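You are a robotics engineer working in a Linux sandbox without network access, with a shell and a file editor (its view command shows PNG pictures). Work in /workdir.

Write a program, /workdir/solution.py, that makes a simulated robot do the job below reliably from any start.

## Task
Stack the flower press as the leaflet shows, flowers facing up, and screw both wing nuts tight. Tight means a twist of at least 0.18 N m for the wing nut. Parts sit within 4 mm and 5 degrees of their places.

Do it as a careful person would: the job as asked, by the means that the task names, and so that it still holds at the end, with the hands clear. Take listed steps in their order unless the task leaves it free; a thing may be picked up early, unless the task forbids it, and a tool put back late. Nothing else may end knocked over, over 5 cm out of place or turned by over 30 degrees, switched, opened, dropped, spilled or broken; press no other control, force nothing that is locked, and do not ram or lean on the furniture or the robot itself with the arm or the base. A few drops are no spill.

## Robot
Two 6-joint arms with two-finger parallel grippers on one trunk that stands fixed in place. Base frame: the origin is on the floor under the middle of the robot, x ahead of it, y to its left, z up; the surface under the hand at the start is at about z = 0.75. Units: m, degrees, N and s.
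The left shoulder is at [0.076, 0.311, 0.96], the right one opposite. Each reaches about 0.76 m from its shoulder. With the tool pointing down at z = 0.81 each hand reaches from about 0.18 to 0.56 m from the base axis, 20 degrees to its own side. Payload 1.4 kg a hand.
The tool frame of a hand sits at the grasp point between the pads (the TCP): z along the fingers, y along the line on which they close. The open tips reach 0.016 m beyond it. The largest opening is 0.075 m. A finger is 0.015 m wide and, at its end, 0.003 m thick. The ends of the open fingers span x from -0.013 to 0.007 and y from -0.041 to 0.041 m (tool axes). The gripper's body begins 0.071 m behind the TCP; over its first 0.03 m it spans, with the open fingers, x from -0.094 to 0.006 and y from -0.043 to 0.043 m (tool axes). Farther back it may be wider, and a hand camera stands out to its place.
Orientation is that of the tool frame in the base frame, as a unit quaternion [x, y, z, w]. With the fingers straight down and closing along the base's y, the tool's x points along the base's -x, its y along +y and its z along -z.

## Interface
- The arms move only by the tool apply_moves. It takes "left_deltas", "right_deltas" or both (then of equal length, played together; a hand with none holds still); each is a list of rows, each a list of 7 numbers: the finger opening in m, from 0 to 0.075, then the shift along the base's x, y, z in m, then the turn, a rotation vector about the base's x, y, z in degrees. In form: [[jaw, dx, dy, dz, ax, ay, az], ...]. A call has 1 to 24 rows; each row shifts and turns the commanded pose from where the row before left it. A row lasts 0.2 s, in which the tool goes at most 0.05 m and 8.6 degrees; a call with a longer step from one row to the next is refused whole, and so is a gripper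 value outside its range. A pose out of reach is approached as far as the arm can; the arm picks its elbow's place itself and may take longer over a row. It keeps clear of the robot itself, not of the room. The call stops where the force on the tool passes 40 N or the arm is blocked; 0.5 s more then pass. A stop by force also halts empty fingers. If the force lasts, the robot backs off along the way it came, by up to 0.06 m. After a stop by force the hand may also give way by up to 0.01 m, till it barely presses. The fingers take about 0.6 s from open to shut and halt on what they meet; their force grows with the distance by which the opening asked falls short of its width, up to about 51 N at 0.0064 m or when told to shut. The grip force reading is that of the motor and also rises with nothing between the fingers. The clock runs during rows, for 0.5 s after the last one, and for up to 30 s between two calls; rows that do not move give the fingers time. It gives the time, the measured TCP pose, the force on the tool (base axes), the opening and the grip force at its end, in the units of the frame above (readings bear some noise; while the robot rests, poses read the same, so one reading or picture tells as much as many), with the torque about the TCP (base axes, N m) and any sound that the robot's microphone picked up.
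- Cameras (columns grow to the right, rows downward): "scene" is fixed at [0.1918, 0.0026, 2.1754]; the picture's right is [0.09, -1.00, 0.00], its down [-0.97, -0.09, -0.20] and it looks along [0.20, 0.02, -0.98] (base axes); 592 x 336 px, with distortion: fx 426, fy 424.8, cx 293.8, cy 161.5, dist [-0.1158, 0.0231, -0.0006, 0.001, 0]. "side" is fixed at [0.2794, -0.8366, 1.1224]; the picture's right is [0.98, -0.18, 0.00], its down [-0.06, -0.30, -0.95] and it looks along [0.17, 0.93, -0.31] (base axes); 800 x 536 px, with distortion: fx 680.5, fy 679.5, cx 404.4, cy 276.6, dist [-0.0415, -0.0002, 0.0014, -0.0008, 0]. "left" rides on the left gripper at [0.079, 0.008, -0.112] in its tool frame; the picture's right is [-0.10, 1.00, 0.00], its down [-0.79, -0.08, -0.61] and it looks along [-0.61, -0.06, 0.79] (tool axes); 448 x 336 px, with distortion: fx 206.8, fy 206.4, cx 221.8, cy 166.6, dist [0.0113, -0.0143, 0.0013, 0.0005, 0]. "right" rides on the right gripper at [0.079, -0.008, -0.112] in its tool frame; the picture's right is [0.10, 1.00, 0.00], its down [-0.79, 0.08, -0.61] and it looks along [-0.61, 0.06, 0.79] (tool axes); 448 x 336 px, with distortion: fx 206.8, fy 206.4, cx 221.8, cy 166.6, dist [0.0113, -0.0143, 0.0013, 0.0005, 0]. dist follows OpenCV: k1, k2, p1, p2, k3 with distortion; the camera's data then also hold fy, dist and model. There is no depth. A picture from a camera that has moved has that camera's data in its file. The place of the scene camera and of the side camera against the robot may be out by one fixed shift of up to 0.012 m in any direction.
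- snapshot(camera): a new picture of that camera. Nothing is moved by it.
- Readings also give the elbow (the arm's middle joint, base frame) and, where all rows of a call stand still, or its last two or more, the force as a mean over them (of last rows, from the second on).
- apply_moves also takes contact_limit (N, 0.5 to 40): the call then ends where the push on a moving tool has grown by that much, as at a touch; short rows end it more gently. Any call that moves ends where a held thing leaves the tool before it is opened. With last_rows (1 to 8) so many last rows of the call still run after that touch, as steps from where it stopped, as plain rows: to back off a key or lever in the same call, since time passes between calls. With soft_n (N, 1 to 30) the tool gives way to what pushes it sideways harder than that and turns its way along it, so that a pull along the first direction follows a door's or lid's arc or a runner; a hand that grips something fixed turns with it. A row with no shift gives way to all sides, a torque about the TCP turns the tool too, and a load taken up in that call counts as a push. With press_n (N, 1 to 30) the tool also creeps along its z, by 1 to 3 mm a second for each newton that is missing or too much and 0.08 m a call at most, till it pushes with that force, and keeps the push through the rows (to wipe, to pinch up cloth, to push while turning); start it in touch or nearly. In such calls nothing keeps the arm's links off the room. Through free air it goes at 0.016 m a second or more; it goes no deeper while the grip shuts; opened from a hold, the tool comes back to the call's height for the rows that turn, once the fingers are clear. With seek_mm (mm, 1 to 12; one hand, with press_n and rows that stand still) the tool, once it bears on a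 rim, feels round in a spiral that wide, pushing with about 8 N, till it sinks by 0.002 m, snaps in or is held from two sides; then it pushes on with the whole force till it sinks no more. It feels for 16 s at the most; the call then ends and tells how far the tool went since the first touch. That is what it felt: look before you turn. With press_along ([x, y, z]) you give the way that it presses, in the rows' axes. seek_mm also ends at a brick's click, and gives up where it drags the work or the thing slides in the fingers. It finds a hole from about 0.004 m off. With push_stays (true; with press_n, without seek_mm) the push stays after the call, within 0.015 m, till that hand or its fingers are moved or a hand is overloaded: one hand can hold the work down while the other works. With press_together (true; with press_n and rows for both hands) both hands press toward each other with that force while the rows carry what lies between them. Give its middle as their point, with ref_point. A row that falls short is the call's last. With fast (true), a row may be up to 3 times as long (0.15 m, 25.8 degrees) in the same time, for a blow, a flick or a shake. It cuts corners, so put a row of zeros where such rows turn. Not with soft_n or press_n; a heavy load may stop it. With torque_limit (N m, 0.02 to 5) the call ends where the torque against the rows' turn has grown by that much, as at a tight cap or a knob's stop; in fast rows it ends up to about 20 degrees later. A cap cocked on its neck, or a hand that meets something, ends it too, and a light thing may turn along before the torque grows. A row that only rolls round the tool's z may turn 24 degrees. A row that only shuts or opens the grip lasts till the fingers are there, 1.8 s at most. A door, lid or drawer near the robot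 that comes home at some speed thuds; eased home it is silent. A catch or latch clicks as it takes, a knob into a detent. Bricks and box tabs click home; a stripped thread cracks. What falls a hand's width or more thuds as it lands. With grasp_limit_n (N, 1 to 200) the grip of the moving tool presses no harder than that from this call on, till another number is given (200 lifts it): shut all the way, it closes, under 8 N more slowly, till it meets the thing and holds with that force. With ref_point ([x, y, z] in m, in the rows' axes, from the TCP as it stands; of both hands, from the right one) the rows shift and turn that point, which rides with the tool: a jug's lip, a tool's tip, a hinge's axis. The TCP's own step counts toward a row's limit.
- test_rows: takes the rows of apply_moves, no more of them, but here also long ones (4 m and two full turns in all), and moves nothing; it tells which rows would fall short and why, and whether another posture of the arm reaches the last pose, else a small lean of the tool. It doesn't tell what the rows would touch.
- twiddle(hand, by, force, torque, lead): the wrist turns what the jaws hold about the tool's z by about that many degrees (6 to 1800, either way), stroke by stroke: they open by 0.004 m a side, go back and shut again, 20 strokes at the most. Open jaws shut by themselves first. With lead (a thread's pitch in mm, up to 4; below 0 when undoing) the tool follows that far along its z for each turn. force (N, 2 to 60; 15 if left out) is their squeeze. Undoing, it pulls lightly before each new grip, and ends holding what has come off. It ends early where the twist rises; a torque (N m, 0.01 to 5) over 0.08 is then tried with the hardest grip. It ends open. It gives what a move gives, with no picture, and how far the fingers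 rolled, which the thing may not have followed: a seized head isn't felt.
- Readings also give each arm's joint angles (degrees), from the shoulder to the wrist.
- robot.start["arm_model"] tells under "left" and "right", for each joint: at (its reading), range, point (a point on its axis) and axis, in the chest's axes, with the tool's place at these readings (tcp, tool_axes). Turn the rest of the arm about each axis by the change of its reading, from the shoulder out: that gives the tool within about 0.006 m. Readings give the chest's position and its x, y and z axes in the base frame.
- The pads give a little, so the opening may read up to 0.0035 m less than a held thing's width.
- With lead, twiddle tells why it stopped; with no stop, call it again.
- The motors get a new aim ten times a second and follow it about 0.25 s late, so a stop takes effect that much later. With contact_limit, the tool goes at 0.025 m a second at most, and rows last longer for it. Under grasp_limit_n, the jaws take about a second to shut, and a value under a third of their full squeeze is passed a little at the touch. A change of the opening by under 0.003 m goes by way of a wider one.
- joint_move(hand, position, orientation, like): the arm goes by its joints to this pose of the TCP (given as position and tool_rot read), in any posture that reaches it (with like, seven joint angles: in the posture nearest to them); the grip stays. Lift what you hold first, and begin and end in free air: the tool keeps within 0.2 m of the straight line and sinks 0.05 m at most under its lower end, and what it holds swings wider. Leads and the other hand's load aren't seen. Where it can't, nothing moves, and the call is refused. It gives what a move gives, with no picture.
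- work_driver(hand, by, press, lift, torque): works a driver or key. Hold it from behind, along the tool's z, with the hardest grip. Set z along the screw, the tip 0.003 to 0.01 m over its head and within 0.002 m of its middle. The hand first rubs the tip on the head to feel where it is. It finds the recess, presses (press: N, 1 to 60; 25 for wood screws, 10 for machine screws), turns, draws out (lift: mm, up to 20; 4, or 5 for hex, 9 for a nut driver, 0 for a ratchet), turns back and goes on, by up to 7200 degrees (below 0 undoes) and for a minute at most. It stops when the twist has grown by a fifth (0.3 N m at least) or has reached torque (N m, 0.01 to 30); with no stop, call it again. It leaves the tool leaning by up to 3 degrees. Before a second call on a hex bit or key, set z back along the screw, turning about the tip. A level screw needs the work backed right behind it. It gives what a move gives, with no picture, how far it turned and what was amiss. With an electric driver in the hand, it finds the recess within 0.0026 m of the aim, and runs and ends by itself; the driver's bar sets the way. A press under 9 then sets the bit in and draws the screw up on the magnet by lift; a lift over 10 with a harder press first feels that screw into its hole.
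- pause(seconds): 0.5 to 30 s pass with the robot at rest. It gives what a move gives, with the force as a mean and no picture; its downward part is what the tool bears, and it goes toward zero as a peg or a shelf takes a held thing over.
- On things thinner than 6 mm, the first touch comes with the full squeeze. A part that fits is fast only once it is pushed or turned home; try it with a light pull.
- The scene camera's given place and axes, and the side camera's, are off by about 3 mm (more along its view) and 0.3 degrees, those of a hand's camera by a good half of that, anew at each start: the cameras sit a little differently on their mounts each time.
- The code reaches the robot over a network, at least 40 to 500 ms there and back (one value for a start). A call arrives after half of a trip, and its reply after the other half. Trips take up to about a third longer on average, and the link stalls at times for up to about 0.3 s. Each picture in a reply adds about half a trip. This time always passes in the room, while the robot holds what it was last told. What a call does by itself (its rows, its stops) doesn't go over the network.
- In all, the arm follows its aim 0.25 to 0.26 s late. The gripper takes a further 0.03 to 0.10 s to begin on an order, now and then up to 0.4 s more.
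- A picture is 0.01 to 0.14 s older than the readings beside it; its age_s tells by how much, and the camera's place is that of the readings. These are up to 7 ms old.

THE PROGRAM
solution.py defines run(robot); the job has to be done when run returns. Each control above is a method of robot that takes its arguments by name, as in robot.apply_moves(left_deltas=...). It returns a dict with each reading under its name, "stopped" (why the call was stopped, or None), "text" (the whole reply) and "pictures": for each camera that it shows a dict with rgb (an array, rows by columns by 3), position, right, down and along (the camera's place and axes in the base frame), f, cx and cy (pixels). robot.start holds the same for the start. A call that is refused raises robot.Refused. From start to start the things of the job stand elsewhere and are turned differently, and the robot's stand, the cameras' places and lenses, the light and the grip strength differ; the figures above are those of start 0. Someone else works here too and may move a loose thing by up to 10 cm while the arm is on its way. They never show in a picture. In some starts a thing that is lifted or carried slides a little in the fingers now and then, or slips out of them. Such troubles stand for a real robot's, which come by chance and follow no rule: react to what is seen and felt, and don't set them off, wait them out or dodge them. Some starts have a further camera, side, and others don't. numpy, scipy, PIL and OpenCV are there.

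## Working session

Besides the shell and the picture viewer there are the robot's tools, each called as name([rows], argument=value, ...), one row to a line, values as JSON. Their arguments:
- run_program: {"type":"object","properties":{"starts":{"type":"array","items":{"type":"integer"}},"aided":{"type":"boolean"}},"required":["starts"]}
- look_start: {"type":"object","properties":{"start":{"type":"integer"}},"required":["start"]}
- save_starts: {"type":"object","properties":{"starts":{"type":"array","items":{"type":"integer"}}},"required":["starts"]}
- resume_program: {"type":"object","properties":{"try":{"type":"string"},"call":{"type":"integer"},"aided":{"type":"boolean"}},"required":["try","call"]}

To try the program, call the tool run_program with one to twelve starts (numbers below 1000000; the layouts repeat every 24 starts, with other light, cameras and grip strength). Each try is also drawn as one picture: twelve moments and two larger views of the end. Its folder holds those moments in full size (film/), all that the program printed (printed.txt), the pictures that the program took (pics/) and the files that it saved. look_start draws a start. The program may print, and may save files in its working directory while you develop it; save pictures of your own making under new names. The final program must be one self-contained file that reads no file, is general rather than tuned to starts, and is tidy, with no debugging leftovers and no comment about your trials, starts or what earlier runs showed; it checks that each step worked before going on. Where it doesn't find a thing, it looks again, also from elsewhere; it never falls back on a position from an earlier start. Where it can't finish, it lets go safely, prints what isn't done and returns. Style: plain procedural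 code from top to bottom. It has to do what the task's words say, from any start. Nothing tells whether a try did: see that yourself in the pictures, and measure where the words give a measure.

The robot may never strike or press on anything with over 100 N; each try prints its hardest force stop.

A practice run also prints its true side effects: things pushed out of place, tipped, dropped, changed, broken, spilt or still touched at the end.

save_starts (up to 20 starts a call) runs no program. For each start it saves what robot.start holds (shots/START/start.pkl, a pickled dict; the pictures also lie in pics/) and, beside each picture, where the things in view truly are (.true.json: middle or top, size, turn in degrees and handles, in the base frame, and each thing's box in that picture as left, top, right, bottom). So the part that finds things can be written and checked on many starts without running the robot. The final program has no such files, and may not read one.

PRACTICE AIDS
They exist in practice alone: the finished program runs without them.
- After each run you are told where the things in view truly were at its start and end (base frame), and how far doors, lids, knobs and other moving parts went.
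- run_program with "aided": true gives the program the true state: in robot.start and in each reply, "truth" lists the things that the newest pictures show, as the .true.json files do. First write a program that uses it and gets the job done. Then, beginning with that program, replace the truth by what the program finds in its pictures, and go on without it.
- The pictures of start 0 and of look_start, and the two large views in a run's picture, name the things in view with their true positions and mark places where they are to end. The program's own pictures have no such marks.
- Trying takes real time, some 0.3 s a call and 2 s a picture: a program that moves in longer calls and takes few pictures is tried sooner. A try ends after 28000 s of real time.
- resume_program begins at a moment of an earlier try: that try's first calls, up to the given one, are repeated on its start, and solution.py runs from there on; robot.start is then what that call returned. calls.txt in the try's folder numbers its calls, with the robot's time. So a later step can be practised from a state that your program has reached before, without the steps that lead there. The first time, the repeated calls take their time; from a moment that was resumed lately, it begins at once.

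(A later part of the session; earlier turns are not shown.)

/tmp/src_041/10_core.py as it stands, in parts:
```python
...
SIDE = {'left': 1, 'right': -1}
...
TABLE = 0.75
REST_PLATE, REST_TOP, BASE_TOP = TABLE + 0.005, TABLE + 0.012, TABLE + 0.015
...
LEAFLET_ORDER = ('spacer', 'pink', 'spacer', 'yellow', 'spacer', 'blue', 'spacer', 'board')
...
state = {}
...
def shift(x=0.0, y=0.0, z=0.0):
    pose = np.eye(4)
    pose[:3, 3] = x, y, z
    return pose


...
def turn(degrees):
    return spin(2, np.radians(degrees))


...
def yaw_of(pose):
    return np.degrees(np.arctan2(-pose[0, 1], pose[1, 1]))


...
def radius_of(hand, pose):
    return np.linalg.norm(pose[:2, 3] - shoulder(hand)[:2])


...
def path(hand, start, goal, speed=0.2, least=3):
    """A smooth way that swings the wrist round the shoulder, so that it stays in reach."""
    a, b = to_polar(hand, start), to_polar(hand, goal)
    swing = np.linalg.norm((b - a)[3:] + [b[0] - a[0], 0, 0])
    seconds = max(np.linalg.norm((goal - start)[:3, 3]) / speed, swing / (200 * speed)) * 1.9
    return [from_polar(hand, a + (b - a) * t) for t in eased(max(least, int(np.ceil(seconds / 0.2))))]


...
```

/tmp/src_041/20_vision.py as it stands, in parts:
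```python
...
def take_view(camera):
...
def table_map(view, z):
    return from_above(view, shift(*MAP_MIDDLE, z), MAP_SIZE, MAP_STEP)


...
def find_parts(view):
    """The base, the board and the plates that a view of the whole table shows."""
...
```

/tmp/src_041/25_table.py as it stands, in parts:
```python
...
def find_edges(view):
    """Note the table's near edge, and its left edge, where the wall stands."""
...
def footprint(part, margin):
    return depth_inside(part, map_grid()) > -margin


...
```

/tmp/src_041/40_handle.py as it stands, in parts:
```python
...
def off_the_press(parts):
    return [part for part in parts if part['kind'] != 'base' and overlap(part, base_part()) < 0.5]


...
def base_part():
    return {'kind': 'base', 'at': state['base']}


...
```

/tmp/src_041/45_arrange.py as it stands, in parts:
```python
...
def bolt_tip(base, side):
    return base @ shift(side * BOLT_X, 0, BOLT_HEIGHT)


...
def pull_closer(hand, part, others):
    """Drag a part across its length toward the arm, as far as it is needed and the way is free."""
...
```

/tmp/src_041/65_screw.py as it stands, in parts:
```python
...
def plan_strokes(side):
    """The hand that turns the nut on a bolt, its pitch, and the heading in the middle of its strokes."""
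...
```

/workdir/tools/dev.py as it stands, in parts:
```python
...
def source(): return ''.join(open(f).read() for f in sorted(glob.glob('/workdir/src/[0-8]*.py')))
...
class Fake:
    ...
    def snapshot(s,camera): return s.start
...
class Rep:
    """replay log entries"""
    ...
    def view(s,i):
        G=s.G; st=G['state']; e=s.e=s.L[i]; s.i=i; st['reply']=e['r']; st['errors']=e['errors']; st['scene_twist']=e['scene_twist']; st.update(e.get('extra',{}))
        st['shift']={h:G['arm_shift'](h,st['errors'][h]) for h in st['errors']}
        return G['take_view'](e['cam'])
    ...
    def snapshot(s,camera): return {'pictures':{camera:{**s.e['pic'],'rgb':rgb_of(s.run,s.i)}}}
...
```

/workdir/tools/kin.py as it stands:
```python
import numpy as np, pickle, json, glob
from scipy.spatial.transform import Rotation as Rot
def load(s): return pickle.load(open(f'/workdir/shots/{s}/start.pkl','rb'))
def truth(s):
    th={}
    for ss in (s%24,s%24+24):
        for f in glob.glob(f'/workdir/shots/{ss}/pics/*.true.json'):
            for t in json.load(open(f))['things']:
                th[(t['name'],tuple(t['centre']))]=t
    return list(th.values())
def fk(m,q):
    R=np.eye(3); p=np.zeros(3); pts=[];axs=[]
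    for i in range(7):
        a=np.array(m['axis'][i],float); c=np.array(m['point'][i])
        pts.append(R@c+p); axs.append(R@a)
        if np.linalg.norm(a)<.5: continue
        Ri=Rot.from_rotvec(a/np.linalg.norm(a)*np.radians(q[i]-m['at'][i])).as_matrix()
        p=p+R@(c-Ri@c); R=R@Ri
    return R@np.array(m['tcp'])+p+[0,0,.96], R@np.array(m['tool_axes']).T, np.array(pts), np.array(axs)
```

run_program(starts=[60,61,62,63,64,65,66,67,68,69,81,82])

```text
start 60: the program ran to its end; ended at 2266 s after 1147 calls; force stops 0; side effects: none; picture: runs/041_start60/film.png
truly, at the start (base frame, m): press base middle [0.514, 0.024, 0.778], turned -126.0 degrees; corrugated spacer middle [0.38, 0.368, 0.763], turned -95.0 degrees; pink flower blotter middle [0.457, -0.244, 0.763], turned -81.0 degrees; corrugated spacer middle [0.466, 0.36, 0.763], turned -95.0 degrees; yellow flower blotter middle [0.629, -0.218, 0.763], turned -81.0 degrees; corrugated spacer middle [0.553, 0.351, 0.763], turned -95.0 degrees; blue flower blotter middle [0.371, -0.257, 0.763], turned -81.0 degrees; corrugated spacer middle [0.639, 0.343, 0.763], turned -95.0 degrees; press board middle [0.607, -0.267, 0.77], turned -7.0 degrees; washer middle [0.345, 0.034, 0.764], turned -64.0 degrees; washer middle [0.368, -0.013, 0.764], turned -64.0 degrees; wing nut middle [0.679, -0.012, 0.758], turned -81.0 degrees; wing nut middle [0.626, 0.173, 0.758], turned -134.0 degrees; washer rest middle [0.357, 0.011, 0.756], turned -64.0 degrees; drying rest middle [0.5, -0.238, 0.756], turned -81.0 degrees; drying rest middle [0.51, 0.355, 0.756], turned -95.0 degrees
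truly, at the end (base frame, m): press base middle [0.463, -0.001, 0.778], turned -87.0 degrees; corrugated spacer middle [0.462, 0.0, 0.766], turned 93.0 degrees; pink flower blotter middle [0.464, 0.0, 0.769], turned -87.0 degrees; corrugated spacer middle [0.462, -0.001, 0.771], turned 93.0 degrees; yellow flower blotter middle [0.462, 0.0, 0.774], turned 93.0 degrees; corrugated spacer middle [0.462, -0.001, 0.776], turned 93.0 degrees; blue flower blotter middle [0.463, 0.0, 0.779], turned -87.0 degrees; corrugated spacer middle [0.462, -0.001, 0.781], turned 93.0 degrees; press board middle [0.462, -0.001, 0.789], turned 93.0 degrees; washer middle [0.458, 0.084, 0.795], turned 170.0 degrees; washer middle [0.467, -0.085, 0.795], turned 15.0 degrees; wing nut middle [0.467, -0.086, 0.805], turned 61.0 degrees; wing nut middle [0.458, 0.084, 0.805], turned -173.0 degrees; drying rest middle [0.51, 0.355, 0.756], turned -95.0 degrees
A wing nut is tight: the wrist reads 0.49 N m
A wing nut is tight: the wrist reads 0.56 N m
A wing nut is tight: the wrist reads 0.48 N m
A wing nut is tight: the wrist reads 0.54 N m

start 61: the program ran to its end; ended at 467 s after 286 calls; force stops 0; side effects: none; picture: runs/041_start61/film.png
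truly, at the start (base frame, m): press base middle [0.634, -0.024, 0.778], turned -79.0 degrees; corrugated spacer middle [0.441, 0.224, 0.763], turned -81.0 degrees; pink flower blotter middle [0.614, -0.33, 0.763], turned -111.0 degrees; corrugated spacer middle [0.527, 0.237, 0.763], turned -81.0 degrees; yellow flower blotter middle [0.777, -0.392, 0.763], turned -111.0 degrees; corrugated spacer middle [0.613, 0.25, 0.763], turned -81.0 degrees; blue flower blotter middle [0.533, -0.299, 0.77], turned -111.0 degrees; corrugated spacer middle [0.699, 0.263, 0.763], turned -81.0 degrees; press board middle [0.532, -0.368, 0.769], turned 56.0 degrees; washer middle [0.444, 0.031, 0.764], turned -117.0 degrees; washer middle [0.421, -0.016, 0.764], turned -117.0 degrees; wing nut middle [0.516, -0.087, 0.758], turned -30.0 degrees; wing nut middle [0.498, -0.147, 0.758], turned 64.0 degrees; washer rest middle [0.433, 0.007, 0.756], turned -117.0 degrees; drying rest middle [0.57, 0.243, 0.756], turned -81.0 degrees
truly, at the end (base frame, m): press base middle [0.417, -0.178, 0.778], turned -90.0 degrees; corrugated spacer middle [0.417, -0.179, 0.766], turned -89.0 degrees; pink flower blotter middle [0.417, -0.178, 0.769], turned -89.0 degrees; corrugated spacer middle [0.418, -0.177, 0.771], turned -90.0 degrees; yellow flower blotter middle [0.777, -0.392, 0.763], turned -111.0 degrees; corrugated spacer middle [0.613, 0.25, 0.763], turned -81.0 degrees; blue flower blotter middle [0.533, -0.299, 0.763], turned -111.0 degrees; corrugated spacer middle [0.699, 0.263, 0.763], turned -81.0 degrees; press board middle [0.547, -0.532, 0.756], turned 18.0 degrees; washer middle [0.444, 0.031, 0.764], turned -117.0 degrees; washer middle [0.421, -0.016, 0.764],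 turned -117.0 degrees; wing nut middle [0.516, -0.087, 0.758], turned -30.0 degrees; wing nut middle [0.498, -0.147, 0.758], turned 64.0 degrees; drying rest middle [0.57, 0.243, 0.756], turned -81.0 degrees
While stacking the yellow: the yellow is out of reach
While stacking the yellow: the yellow is out of reach
While stacking the yellow: the yellow is out of reach
While stacking the yellow: the yellow is out of reach
While stacking the yellow: the yellow is out of reach
While stacking the yellow: the yellow is out of reach
While stacking the yellow: the yellow is out of reach
Not done: stacking the yellow, checking the yellow, stacking the spacer, checking the spacer, stacking the blue, checking the blue, stacking the spacer, checking the spacer, stacking the board, checking the board, putting on a washer, putting on a washer, screwing on a wing nut, screwing on a wing nut, trying a wing nut again, trying a wing nut again, taking the left hand away, taking the right hand away

start 62: the program ran to its end; ended at 1986 s after 891 calls; force stops 0; side effects: none; picture: runs/041_start62/film.png
truly, at the start (base frame, m): press base middle [0.589, -0.072, 0.778], turned -172.0 degrees; corrugated spacer middle [0.455, 0.238, 0.763], turned -111.0 degrees; pink flower blotter middle [0.552, -0.34, 0.763], turned -106.0 degrees; corrugated spacer middle [0.536, 0.206, 0.763], turned -111.0 degrees; yellow flower blotter middle [0.719, -0.388, 0.763], turned -106.0 degrees; corrugated spacer middle [0.617, 0.175, 0.763], turned -111.0 degrees; blue flower blotter middle [0.468, -0.316, 0.763], turned -106.0 degrees; corrugated spacer middle [0.698, 0.143, 0.763], turned -111.0 degrees; press board middle [0.498, -0.387, 0.77], turned -18.0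 degrees; washer middle [0.419, 0.026, 0.764], turned -101.0 degrees; washer middle [0.409, -0.025, 0.764], turned -101.0 degrees; wing nut middle [0.648, -0.186, 0.758], turned -119.0 degrees; wing nut middle [0.38, -0.121, 0.758], turned 124.0 degrees; washer rest middle [0.414, 0.0, 0.756], turned -101.0 degrees; drying rest middle [0.594, -0.352, 0.756], turned -106.0 degrees; drying rest middle [0.576, 0.191, 0.756], turned -111.0 degrees
truly, at the end (base frame, m): press base middle [0.488, -0.044, 0.778], turned -99.0 degrees; corrugated spacer middle [0.488, -0.045, 0.766], turned 81.0 degrees; pink flower blotter middle [0.489, -0.045, 0.769], turned -99.0 degrees; corrugated spacer middle [0.489, -0.043, 0.771], turned 81.0 degrees; yellow flower blotter middle [0.488, -0.045, 0.774], turned -99.0 degrees; corrugated spacer middle [0.487, -0.045, 0.776], turned 81.0 degrees; blue flower blotter middle [0.488, -0.043, 0.779], turned -98.0 degrees; corrugated spacer middle [0.487, -0.045, 0.781], turned 81.0 degrees; press board middle [0.488, -0.045, 0.789], turned 81.0 degrees; washer middle [0.502, 0.039, 0.796], turned -173.0 degrees; washer middle [0.476, -0.128, 0.795], turned 0.0 degrees; wing nut middle [0.648, -0.186, 0.758], turned -119.0 degrees; wing nut middle [0.475, -0.128, 0.805], turned 43.0 degrees
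A wing nut is tight: the wrist reads 0.56 N m
While screwing on a wing nut: the bolt is out of reach
While screwing on a wing nut: the bolt is out of reach
While screwing on a wing nut: the bolt is out of reach
While screwing on a wing nut: the bolt is out of reach
While screwing on a wing nut: the bolt is out of reach
While screwing on a wing nut: the bolt is out of reach
While screwing on a wing nut: the bolt is out of reach
Not done: screwing on a wing nut, trying a wing nut again, trying a wing nut again, taking the left hand away, taking the right hand away

start 63: the program ran to its end; ended at 2389 s after 1151 calls; force stops 0; side effects: none; picture: runs/041_start63/film.png
truly, at the start (base frame, m): press base middle [0.551, 0.012, 0.778], turned -7.0 degrees; corrugated spacer middle [0.392, 0.217, 0.763], turned -73.0 degrees; pink flower blotter middle [0.47, -0.358, 0.773], turned -91.0 degrees; corrugated spacer middle [0.475, 0.242, 0.763], turned -73.0 degrees; yellow flower blotter middle [0.643, -0.363, 0.773], turned -92.0 degrees; corrugated spacer middle [0.558, 0.267, 0.763], turned -73.0 degrees; blue flower blotter middle [0.383, -0.355, 0.763], turned -92.0 degrees; corrugated spacer middle [0.642, 0.292, 0.763], turned -73.0 degrees; press board middle [0.582, -0.277, 0.765], turned 11.0 degrees; washer middle [0.477, -0.132, 0.764], turned -101.0 degrees; washer middle [0.467, -0.183, 0.764], turned -101.0 degrees; wing nut middle [0.389, -0.092, 0.758], turned -6.0 degrees; wing nut middle [0.677, -0.09, 0.758], turned 37.0 degrees; drying rest middle [0.513, -0.36, 0.756], turned -92.0 degrees; drying rest middle [0.517, 0.255, 0.756], turned -73.0 degrees
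truly, at the end (base frame, m): press base middle [0.411, -0.031, 0.778], turned 73.0 degrees; corrugated spacer middle [0.41, -0.032, 0.766], turned -107.0 degrees; pink flower blotter middle [0.412, -0.031, 0.769], turned 73.0 degrees; corrugated spacer middle [0.41, -0.032, 0.771], turned -107.0 degrees; yellow flower blotter middle [0.412, -0.031, 0.774], turned 73.0 degrees; corrugated spacer middle [0.41, -0.032, 0.776], turned -107.0 degrees; blue flower blotter middle [0.411, -0.031, 0.779], turned 73.0 degrees; corrugated spacer middle [0.41, -0.032, 0.781], turned -107.0 degrees; press board middle [0.411, -0.031, 0.789], turned 73.0 degrees; washer middle [0.435, 0.05, 0.795], turned -80.0 degrees; washer middle [0.386, -0.113, 0.795], turned -13.0 degrees; wing nut middle [0.386, -0.113, 0.805], turned 57.0 degrees; wing nut middle [0.435, 0.05, 0.805], turned -29.0 degrees; drying rest middle [0.517, 0.254, 0.756], turned -73.0 degrees; drying rest middle [0.513, -0.36, 0.756], turned -92.0 degrees
A wing nut is tight: the wrist reads 0.53 N m
A wing nut is tight: the wrist reads 0.75 N m
A wing nut is tight: the wrist reads 0.53 N m
A wing nut is tight: the wrist reads 0.63 N m

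start 64: the program ran to its end; ended at 2616 s after 1300 calls; force stops 0; side effects: none; picture: runs/041_start64/film.png
truly, at the start (base frame, m): press base middle [0.537, 0.145, 0.778], turned 72.0 degrees; corrugated spacer middle [0.35, 0.425, 0.763], turned -97.0 degrees; pink flower blotter middle [0.498, -0.153, 0.763], turned -91.0 degrees; corrugated spacer middle [0.436, 0.415, 0.763], turned -97.0 degrees; yellow flower blotter middle [0.672, -0.155, 0.769], turned -91.0 degrees; corrugated spacer middle [0.522, 0.404, 0.763], turned -97.0 degrees; blue flower blotter middle [0.411, -0.153, 0.763], turned -91.0 degrees; corrugated spacer middle [0.608, 0.393, 0.763], turned -97.0 degrees; press board middle [0.643, -0.239, 0.767], turned 80.0 degrees; washer middle [0.325, 0.168, 0.764], turned -68.0 degrees; washer middle [0.344, 0.119, 0.764], turned -68.0 degrees; wing nut middle [0.377, 0.014, 0.758], turned 140.0 degrees; wing nut middle [0.358, 0.062, 0.758], turned -146.0 degrees; washer rest middle [0.335, 0.144, 0.756], turned -68.0 degrees; drying rest middle [0.479, 0.409, 0.756], turned -97.0 degrees; drying rest middle [0.542, -0.154, 0.756], turned -91.0 degrees
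truly, at the end (base frame, m): press base middle [0.488, 0.156, 0.778], turned 61.0 degrees; corrugated spacer middle [0.488, 0.155, 0.766], turned 62.0 degrees; pink flower blotter middle [0.489, 0.156, 0.769], turned -118.0 degrees; corrugated spacer middle [0.488, 0.156, 0.771], turned 62.0 degrees; yellow flower blotter middle [0.488, 0.157, 0.774], turned -118.0 degrees; corrugated spacer middle [0.487, 0.155, 0.776], turned 61.0 degrees; blue flower blotter middle [0.488, 0.157, 0.779], turned -119.0 degrees; corrugated spacer middle [0.489, 0.155, 0.781], turned 61.0 degrees; press board middle [0.488, 0.155, 0.789], turned 62.0 degrees; washer middle [0.448, 0.081, 0.795], turned -40.0 degrees; washer middle [0.529, 0.23, 0.795], turned -124.0 degrees; wing nut middle [0.529, 0.231, 0.805], turned 174.0 degrees; wing nut middle [0.448, 0.081, 0.805], turned 40.0 degrees; drying rest middle [0.479, 0.409, 0.756], turned -97.0 degrees; washer rest middle [0.335, 0.143, 0.756], turned -68.0 degrees
A wing nut is tight: the wrist reads 0.50 N m
A wing nut is tight: the wrist reads 0.42 N m
A wing nut is tight: the wrist reads 0.48 N m
A wing nut is tight: the wrist reads 0.47 N m
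A wing nut is tight: the wrist reads 0.59 N m
A wing nut is tight: the wrist reads 0.52 N m

start 65: the program ran to its end; ended at 2252 s after 1185 calls; force stops 0; side effects: none; picture: runs/041_start65/film.png
truly, at the start (base frame, m): press base middle [0.437, -0.04, 0.778], turned 42.0 degrees; corrugated spacer middle [0.276, 0.284, 0.763], turned -99.0 degrees; pink flower blotter middle [0.354, -0.303, 0.763], turned -84.0 degrees; corrugated spacer middle [0.362, 0.271, 0.763], turned -99.0 degrees; yellow flower blotter middle [0.527, -0.284, 0.768], turned -83.0 degrees; corrugated spacer middle [0.448, 0.258, 0.763], turned -99.0 degrees; blue flower blotter middle [0.268, -0.312, 0.763], turned -84.0 degrees; corrugated spacer middle [0.534, 0.244, 0.763], turned -99.0 degrees; press board middle [0.477, -0.378, 0.766], turned -95.0 degrees; washer middle [0.253, -0.023, 0.764], turned -103.0 degrees; washer middle [0.242, -0.074, 0.764], turned -103.0 degrees; wing nut middle [0.24, 0.045, 0.758], turned 29.0 degrees; wing nut middle [0.6, -0.236, 0.758], turned 108.0 degrees; drying rest middle [0.398, -0.298, 0.756], turned -84.0 degrees; washer rest middle [0.247, -0.048, 0.756], turned -103.0 degrees; drying rest middle [0.405, 0.264, 0.756], turned -99.0 degrees
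truly, at the end (base frame, m): press base middle [0.402, -0.012, 0.778], turned 72.0 degrees; corrugated spacer middle [0.403, -0.013, 0.766], turned 72.0 degrees; pink flower blotter middle [0.403, -0.011, 0.769], turned 71.0 degrees; corrugated spacer middle [0.401, -0.012, 0.771], turned 72.0 degrees; yellow flower blotter middle [0.402, -0.011, 0.774], turned 72.0 degrees; corrugated spacer middle [0.402, -0.013, 0.776], turned 71.0 degrees; blue flower blotter middle [0.404, -0.011, 0.779], turned 72.0 degrees; corrugated spacer middle [0.402, -0.013, 0.781], turned 73.0 degrees; press board middle [0.403, -0.011, 0.789], turned 73.0 degrees; washer middle [0.428, 0.069, 0.795], turned 165.0 degrees; washer middle [0.377, -0.092, 0.795], turned -21.0 degrees; wing nut middle [0.376, -0.093, 0.805], turned 62.0 degrees; wing nut middle [0.429, 0.069, 0.805], turned -179.0 degrees; drying rest middle [0.405, 0.264, 0.756], turned -99.0 degrees; drying rest middle [0.398, -0.298, 0.756], turned -84.0 degrees
While putting on a washer: the washer does not go on the bolt
A wing nut is tight: the wrist reads 0.51 N m
A wing nut is tight: the wrist reads 0.49 N m
A wing nut is tight: the wrist reads 0.56 N m
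A wing nut is tight: the wrist reads 0.52 N m

start 66: the program ran to its end; ended at 2322 s after 1067 calls; force stops 0; side effects: none; picture: runs/041_start66/film.png
truly, at the start (base frame, m): press base middle [0.569, 0.076, 0.778], turned -78.0 degrees; corrugated spacer middle [0.299, 0.37, 0.763], turned -88.0 degrees; pink flower blotter middle [0.38, -0.189, 0.763], turned -94.0 degrees; corrugated spacer middle [0.386, 0.373, 0.763], turned -88.0 degrees; yellow flower blotter middle [0.554, -0.202, 0.763], turned -94.0 degrees; corrugated spacer middle [0.473, 0.377, 0.763], turned -88.0 degrees; blue flower blotter middle [0.293, -0.183, 0.763], turned -94.0 degrees; corrugated spacer middle [0.56, 0.38, 0.763], turned -88.0 degrees; press board middle [0.401, -0.008, 0.756], turned -50.0 degrees; washer middle [0.271, 0.203, 0.764], turned -83.0 degrees; washer middle [0.277, 0.152, 0.764], turned -83.0 degrees; wing nut middle [0.242, 0.072, 0.758], turned -12.0 degrees; wing nut middle [0.426, 0.184, 0.758], turned -156.0 degrees; drying rest middle [0.429, 0.375, 0.756], turned -88.0 degrees; washer rest middle [0.274, 0.178, 0.756], turned -83.0 degrees; drying rest middle [0.423, -0.192, 0.756], turned -94.0 degrees
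truly, at the end (base frame, m): press base middle [0.43, 0.155, 0.778], turned -71.0 degrees; corrugated spacer middle [0.429, 0.155, 0.766], turned 109.0 degrees; pink flower blotter middle [0.43, 0.156, 0.769], turned -71.0 degrees; corrugated spacer middle [0.429, 0.154, 0.771], turned 109.0 degrees; yellow flower blotter middle [0.43, 0.156, 0.774], turned -71.0 degrees; corrugated spacer middle [0.429, 0.155, 0.776], turned 109.0 degrees; blue flower blotter middle [0.429, 0.156, 0.779], turned -71.0 degrees; corrugated spacer middle [0.43, 0.154, 0.781], turned 109.0 degrees; press board middle [0.43, 0.155, 0.789], turned -70.0 degrees; washer middle [0.458, 0.075, 0.795], turned -32.0 degrees; washer middle [0.402, 0.235, 0.795], turned -161.0 degrees; wing nut middle [0.458, 0.075, 0.805], turned -26.0 degrees; wing nut middle [0.402, 0.235, 0.805], turned -161.0 degrees; drying rest middle [0.429, 0.375, 0.756], turned -88.0 degrees; washer rest middle [0.274, 0.177, 0.756], turned -83.0 degrees; drying rest middle [0.423, -0.192, 0.756], turned -94.0 degrees
A wing nut is tight: the wrist reads 0.51 N m
A wing nut is tight: the wrist reads 0.49 N m
A wing nut is tight: the wrist reads 0.54 N m
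A wing nut is tight: the wrist reads 0.50 N m

start 67: the program ran to its end; ended at 2790 s after 1300 calls; force stops 0; side effects: none; picture: runs/041_start67/film.png
truly, at the start (base frame, m): press base middle [0.509, 0.076, 0.778], turned -51.0 degrees; corrugated spacer middle [0.331, 0.313, 0.763], turned -86.0 degrees; pink flower blotter middle [0.401, -0.265, 0.771], turned -83.0 degrees; corrugated spacer middle [0.418, 0.32, 0.763], turned -86.0 degrees; yellow flower blotter middle [0.575, -0.243, 0.772], turned -83.0 degrees; corrugated spacer middle [0.505, 0.326, 0.763], turned -86.0 degrees; blue flower blotter middle [0.316, -0.276, 0.763], turned -83.0 degrees; corrugated spacer middle [0.592, 0.332, 0.763], turned -86.0 degrees; press board middle [0.497, -0.168, 0.766], turned 30.0 degrees; washer middle [0.335, 0.077, 0.764], turned -55.0 degrees; washer middle [0.365, 0.035, 0.764], turned -55.0 degrees; wing nut middle [0.323, 0.17, 0.758], turned -83.0 degrees; wing nut middle [0.351, -0.106, 0.758], turned -148.0 degrees; drying rest middle [0.445, -0.26, 0.756], turned -83.0 degrees; washer rest middle [0.35, 0.056, 0.756], turned -55.0 degrees; drying rest middle [0.461, 0.323, 0.756], turned -86.0 degrees
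truly, at the end (base frame, m): press base middle [0.479, 0.008, 0.778], turned -94.0 degrees; corrugated spacer middle [0.48, 0.007, 0.766], turned -94.0 degrees; pink flower blotter middle [0.48, 0.009, 0.769], turned 86.0 degrees; corrugated spacer middle [0.479, 0.008, 0.771], turned -93.0 degrees; yellow flower blotter middle [0.48, 0.008, 0.774], turned -94.0 degrees; corrugated spacer middle [0.48, 0.008, 0.776], turned 86.0 degrees; blue flower blotter middle [0.48, 0.007, 0.779], turned 86.0 degrees; corrugated spacer middle [0.479, 0.007, 0.781], turned -93.0 degrees; press board middle [0.48, 0.007, 0.789], turned 86.0 degrees; washer middle [0.484, 0.092, 0.795], turned 150.0 degrees; washer middle [0.474, -0.077, 0.795], turned 19.0 degrees; wing nut middle [0.485, 0.092, 0.805], turned -3.0 degrees; wing nut middle [0.473, -0.077, 0.805], turned -125.0 degrees; drying rest middle [0.461, 0.323, 0.756], turned -86.0 degrees; drying rest middle [0.445, -0.26, 0.756], turned -83.0 degrees
While stacking the spacer: the spacer does not go on the far bolt
A wing nut is tight: the wrist reads 0.54 N m
A wing nut is tight: the wrist reads 0.49 N m
A wing nut is tight: the wrist reads 0.53 N m
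A wing nut is tight: the wrist reads 0.53 N m

start 68: the program ran to its end; ended at 2529 s after 1347 calls; force stops 0; side effects: none; picture: runs/041_start68/film.png
truly, at the start (base frame, m): press base middle [0.595, 0.031, 0.778], turned -18.0 degrees; corrugated spacer middle [0.429, 0.443, 0.763], turned -108.0 degrees; pink flower blotter middle [0.456, -0.16, 0.763], turned -92.0 degrees; corrugated spacer middle [0.512, 0.416, 0.763], turned -108.0 degrees; yellow flower blotter middle [0.63, -0.167, 0.763], turned -92.0 degrees; corrugated spacer middle [0.594, 0.388, 0.763], turned -108.0 degrees; blue flower blotter middle [0.369, -0.157, 0.763], turned -92.0 degrees; corrugated spacer middle [0.677, 0.361, 0.763], turned -108.0 degrees; press board middle [0.59, -0.218, 0.77], turned 133.0 degrees; washer middle [0.417, 0.158, 0.764], turned -91.0 degrees; washer middle [0.415, 0.106, 0.764], turned -91.0 degrees; wing nut middle [0.385, -0.011, 0.758], turned -153.0 degrees; wing nut middle [0.466, 0.249, 0.758], turned -101.0 degrees; washer rest middle [0.416, 0.132, 0.756], turned -91.0 degrees; drying rest middle [0.553, 0.402, 0.756], turned -108.0 degrees; drying rest middle [0.5, -0.162, 0.756], turned -92.0 degrees
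truly, at the end (base frame, m): press base middle [0.471, 0.061, 0.778], turned -98.0 degrees; corrugated spacer middle [0.47, 0.06, 0.766], turned 82.0 degrees; pink flower blotter middle [0.471, 0.06, 0.769], turned -98.0 degrees; corrugated spacer middle [0.47, 0.06, 0.771], turned 82.0 degrees; yellow flower blotter middle [0.472, 0.061, 0.774], turned -98.0 degrees; corrugated spacer middle [0.472, 0.059, 0.776], turned 82.0 degrees; blue flower blotter middle [0.471, 0.061, 0.779], turned -98.0 degrees; corrugated spacer middle [0.471, 0.06, 0.781], turned 81.0 degrees; press board middle [0.47, 0.06, 0.789], turned -98.0 degrees; washer middle [0.459, -0.023, 0.795], turned -121.0 degrees; washer middle [0.483, 0.145, 0.795], turned 162.0 degrees; wing nut middle [0.483, 0.145, 0.805], turned 162.0 degrees; wing nut middle [0.459, -0.024, 0.805], turned -120.0 degrees; drying rest middle [0.553, 0.402, 0.756], turned -108.0 degrees
While putting on a washer: the washer does not go on the bolt
While screwing on a wing nut: the nut does not go on the bolt
A wing nut is tight: the wrist reads 0.47 N m
A wing nut is tight: the wrist reads 0.56 N m
A wing nut is tight: the wrist reads 0.50 N m
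A wing nut is tight: the wrist reads 0.53 N m

start 69: the program ran to its end; ended at 2682 s after 1215 calls; force stops 0; side effects: none; picture: runs/041_start69/film.png
truly, at the start (base frame, m): press base middle [0.588, 0.073, 0.778], turned 0.0 degrees; corrugated spacer middle [0.372, 0.294, 0.763], turned -85.0 degrees; pink flower blotter middle [0.537, -0.207, 0.763], turned -83.0 degrees; corrugated spacer middle [0.459, 0.301, 0.763], turned -85.0 degrees; yellow flower blotter middle [0.71, -0.187, 0.763], turned -83.0 degrees; corrugated spacer middle [0.546, 0.308, 0.763], turned -85.0 degrees; blue flower blotter middle [0.451, -0.217, 0.763], turned -83.0 degrees; corrugated spacer middle [0.632, 0.315, 0.763], turned -85.0 degrees; press board middle [0.52, -0.257, 0.77], turned 74.0 degrees; washer middle [0.354, 0.001, 0.764], turned -99.0 degrees; washer middle [0.346, -0.05, 0.764], turned -99.0 degrees; wing nut middle [0.616, 0.152, 0.758], turned 74.0 degrees; wing nut middle [0.4, 0.124, 0.758], turned 157.0 degrees; washer rest middle [0.35, -0.025, 0.756], turned -99.0 degrees; drying rest middle [0.58, -0.202, 0.756], turned -83.0 degrees; drying rest middle [0.502, 0.304, 0.756], turned -85.0 degrees
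truly, at the end (base frame, m): press base middle [0.471, 0.038, 0.778], turned 73.0 degrees; corrugated spacer middle [0.472, 0.037, 0.766], turned -107.0 degrees; pink flower blotter middle [0.472, 0.039, 0.769], turned -108.0 degrees; corrugated spacer middle [0.471, 0.037, 0.771], turned -107.0 degrees; yellow flower blotter middle [0.473, 0.039, 0.774], turned -107.0 degrees; corrugated spacer middle [0.472, 0.037, 0.776], turned -107.0 degrees; blue flower blotter middle [0.472, 0.039, 0.779], turned -107.0 degrees; corrugated spacer middle [0.471, 0.038, 0.781], turned -107.0 degrees; press board middle [0.472, 0.039, 0.789], turned 73.0 degrees; washer middle [0.497, 0.119, 0.795], turned 158.0 degrees; washer middle [0.446, -0.044, 0.795], turned -110.0 degrees; wing nut middle [0.497, 0.119, 0.805], turned 175.0 degrees; wing nut middle [0.446, -0.043, 0.805], turned 54.0 degrees; drying rest middle [0.502, 0.304, 0.756], turned -85.0 degrees
While checking the spacer: the spacer does not lie flat on the stack
While checking the spacer: the spacer does not lie flat on the stack
A wing nut is tight: the wrist reads 0.48 N m
A wing nut is tight: the wrist reads 0.51 N m
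A wing nut is tight: the wrist reads 0.49 N m
A wing nut is tight: the wrist reads 0.52 N m

start 81: the program ran to its end; ended at 2093 s after 1076 calls; force stops 0; side effects: none; picture: runs/041_start81/film.png
truly, at the start (base frame, m): press base middle [0.459, -0.041, 0.778], turned -121.0 degrees; corrugated spacer middle [0.304, 0.209, 0.763], turned -88.0 degrees; pink flower blotter middle [0.417, -0.361, 0.763], turned -85.0 degrees; corrugated spacer middle [0.391, 0.211, 0.763], turned -88.0 degrees; yellow flower blotter middle [0.59, -0.346, 0.773], turned -84.0 degrees; corrugated spacer middle [0.478, 0.214, 0.763], turned -88.0 degrees; blue flower blotter middle [0.33, -0.369, 0.763], turned -85.0 degrees; corrugated spacer middle [0.564, 0.217, 0.763], turned -88.0 degrees; press board middle [0.63, -0.421, 0.766], turned -8.0 degrees; washer middle [0.31, 0.051, 0.764], turned -89.0 degrees; washer middle [0.311, -0.001, 0.764], turned -89.0 degrees; wing nut middle [0.327, -0.167, 0.758], turned 178.0 degrees; wing nut middle [0.611, 0.042, 0.758], turned -155.0 degrees; washer rest middle [0.311, 0.025, 0.756], turned -89.0 degrees; drying rest middle [0.434, 0.213, 0.756], turned -88.0 degrees; drying rest middle [0.46, -0.357, 0.756], turned -85.0 degrees
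truly, at the end (base frame, m): press base middle [0.441, -0.027, 0.778], turned -83.0 degrees; corrugated spacer middle [0.441, -0.027, 0.766], turned -84.0 degrees; pink flower blotter middle [0.442, -0.026, 0.769], turned 97.0 degrees; corrugated spacer middle [0.441, -0.027, 0.771], turned -83.0 degrees; yellow flower blotter middle [0.44, -0.027, 0.774], turned 97.0 degrees; corrugated spacer middle [0.44, -0.027, 0.776], turned -83.0 degrees; blue flower blotter middle [0.441, -0.026, 0.779], turned 97.0 degrees; corrugated spacer middle [0.441, -0.027, 0.781], turned -84.0 degrees; press board middle [0.442, -0.027, 0.789], turned 96.0 degrees; washer middle [0.431, 0.058, 0.795], turned 165.0 degrees; washer middle [0.451, -0.111, 0.795], turned 6.0 degrees; wing nut middle [0.451, -0.111, 0.805], turned 118.0 degrees; wing nut middle [0.431, 0.058, 0.805], turned 157.0 degrees; drying rest middle [0.434, 0.213, 0.756], turned -88.0 degrees; drying rest middle [0.46, -0.357, 0.756], turned -85.0 degrees
A wing nut is tight: the wrist reads 0.70 N m
A wing nut is tight: the wrist reads 0.54 N m
A wing nut is tight: the wrist reads 0.65 N m
A wing nut is tight: the wrist reads 0.57 N m

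start 82: the program ran to its end; ended at 2256 s after 1168 calls; force stops 0; side effects: none; picture: runs/041_start82/film.png
truly, at the start (base frame, m): press base middle [0.6, 0.167, 0.778], turned -95.0 degrees; corrugated spacer middle [0.376, 0.398, 0.763], turned -87.0 degrees; pink flower blotter middle [0.461, -0.094, 0.763], turned -88.0 degrees; corrugated spacer middle [0.462, 0.403, 0.763], turned -87.0 degrees; yellow flower blotter middle [0.635, -0.087, 0.763], turned -88.0 degrees; corrugated spacer middle [0.549, 0.408, 0.763], turned -87.0 degrees; blue flower blotter middle [0.374, -0.097, 0.763], turned -88.0 degrees; corrugated spacer middle [0.636, 0.413, 0.763], turned -87.0 degrees; press board middle [0.44, -0.132, 0.77], turned 94.0 degrees; washer middle [0.38, 0.257, 0.764], turned -116.0 degrees; washer middle [0.357, 0.21, 0.764], turned -116.0 degrees; wing nut middle [0.417, 0.052, 0.758], turned 34.0 degrees; wing nut middle [0.476, 0.09, 0.758], turned 167.0 degrees; drying rest middle [0.505, -0.092, 0.756], turned -88.0 degrees; washer rest middle [0.369, 0.233, 0.756], turned -116.0 degrees; drying rest middle [0.506, 0.405, 0.756], turned -87.0 degrees
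truly, at the end (base frame, m): press base middle [0.419, 0.144, 0.778], turned -112.0 degrees; corrugated spacer middle [0.419, 0.144, 0.766], turned 67.0 degrees; pink flower blotter middle [0.418, 0.146, 0.769], turned -113.0 degrees; corrugated spacer middle [0.419, 0.143, 0.771], turned 67.0 degrees; yellow flower blotter middle [0.418, 0.146, 0.774], turned -112.0 degrees; corrugated spacer middle [0.419, 0.144, 0.776], turned 67.0 degrees; blue flower blotter middle [0.419, 0.145, 0.779], turned -113.0 degrees; corrugated spacer middle [0.418, 0.144, 0.781], turned 67.0 degrees; press board middle [0.419, 0.145, 0.789], turned 68.0 degrees; washer middle [0.451, 0.223, 0.795], turned 167.0 degrees; washer middle [0.386, 0.066, 0.795], turned -36.0 degrees; wing nut middle [0.386, 0.066, 0.805], turned -3.0 degrees; wing nut middle [0.451, 0.223, 0.805], turned -163.0 degrees; washer rest middle [0.369, 0.233, 0.756], turned -116.0 degrees; drying rest middle [0.506, 0.405, 0.756], turned -87.0 degrees
While checking the spacer: the spacer does not lie flat on the stack
A wing nut is tight: the wrist reads 0.47 N m
A wing nut is tight: the wrist reads 0.51 N m
A wing nut is tight: the wrist reads 0.65 N m
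A wing nut is tight: the wrist reads 0.49 N m
```

```bash
cd /workdir; cat > /tmp/tfix.py <<'E'
import sys,os; sys.path.insert(0,'/workdir/tools')
from dev import *
exec(source())
R=Rep(globals(),'039_start51'); i=[i for i,e in enumerate(R.L) if e['tag']=='survey'][3]
def scene(run,k):
    R.snapshot=Rep.snapshot.__get__(R); R.view(i)
    f=sorted(glob.glob(f'runs/{run}/pics/*_scene.png'),key=lambda n:int(os.path.basename(n).split('_')[0]))[k][:-4]; j=json.load(open(f+'.json')); j['rgb']=cv2.imread(f+'.png')[...,::-1]
    R.snapshot=lambda camera:{'pictures':{camera:j}}
    state.update(scene_twist=np.zeros(6),wall=.5,retry=0,nuts={},errors={h:np.zeros(20) for h in SIDE},shift={h:np.eye(4) for h in SIDE}); v=take_view('scene'); find_edges(v); return v
v=scene('041_start61',-1); P=find_parts(v); state['base']=shift(.417,-.178,BASE_TOP)@turn(-90); state['stack']=['spacer','pink','spacer']
P=off_the_press(P); y=[p for p in P if p['kind']=='yellow'][0]
drag=lambda h,p,w:print('drag',w,np.linalg.norm(w)); carry_by_edge=lambda h,p,w:print('edge',w,np.linalg.norm(w))
print(pull_closer('right',y,[base_part(),*(p for p in P if p is not y)]),[(p['kind'],p['at'][:2,3].round(3).tolist()) for p in P])
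a=table_map(v,TABLE)[0].copy()
v=scene('041_start62',-1); state['stack']=list(LEAFLET_ORDER); state['loose']['nut']=[{'kind':'nut','at':shift(.648,-.186,.758)}]
for dx in (0.01,0,-.01,-.02,-.04):
    state['base']=shift(.488+dx,-.044,BASE_TOP)@turn(81)
    try: print(dx,radius_of('left',bolt_tip(state['base'],1)),plan_strokes(1))
    except Trouble as e: print(dx,radius_of('left',bolt_tip(state['base'],1)),e)
b=table_map(v,TABLE)[0].copy()
if 'slide_into_reach' in globals():
    survey=lambda:(v,[])
    def slide_press(p):
        print('slide to',p[:2,3],yaw_of(p),[min(radius_of(h,bolt_tip(p,s)) for h in SIDE) for s in (1,-1)]); state['base']=p; print(plan_strokes(1),plan_strokes(-1)); b[footprint(base_part(),0)]+=(0,60,0)
    state['base']=shift(.488,-.044,BASE_TOP)@turn(81); t=time.time(); slide_into_reach(); print(time.time()-t)
cv2.imwrite('view/a.png',np.clip(np.vstack([a[::-1,::-1,::-1],b[::-1,::-1,::-1]]),0,255).astype(np.uint8))
E
python3 /tmp/tfix.py
```

```text
drag [-0.05138854  0.01960148] 0.05499999960055975
True [('blue', [0.531, -0.299]), ('spacer', [0.699, 0.261]), ('yellow', [0.774, -0.393]), ('spacer', [0.613, 0.249]), ('board', [0.544, -0.53])]
0.01 0.5208580383452789 the bolt is out of reach
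0 0.5122178809045264 ('left', 10, np.float64(-30.50990152914985))
-0.01 0.5036280561364261 ('left', 10, np.float64(-31.087487099905918))
-0.02 0.4950911838613032 ('left', 10, np.float64(-31.685053809689734))
-0.04 0.4781876233823393 ('left', 5, np.float64(-32.94384889998914))
```

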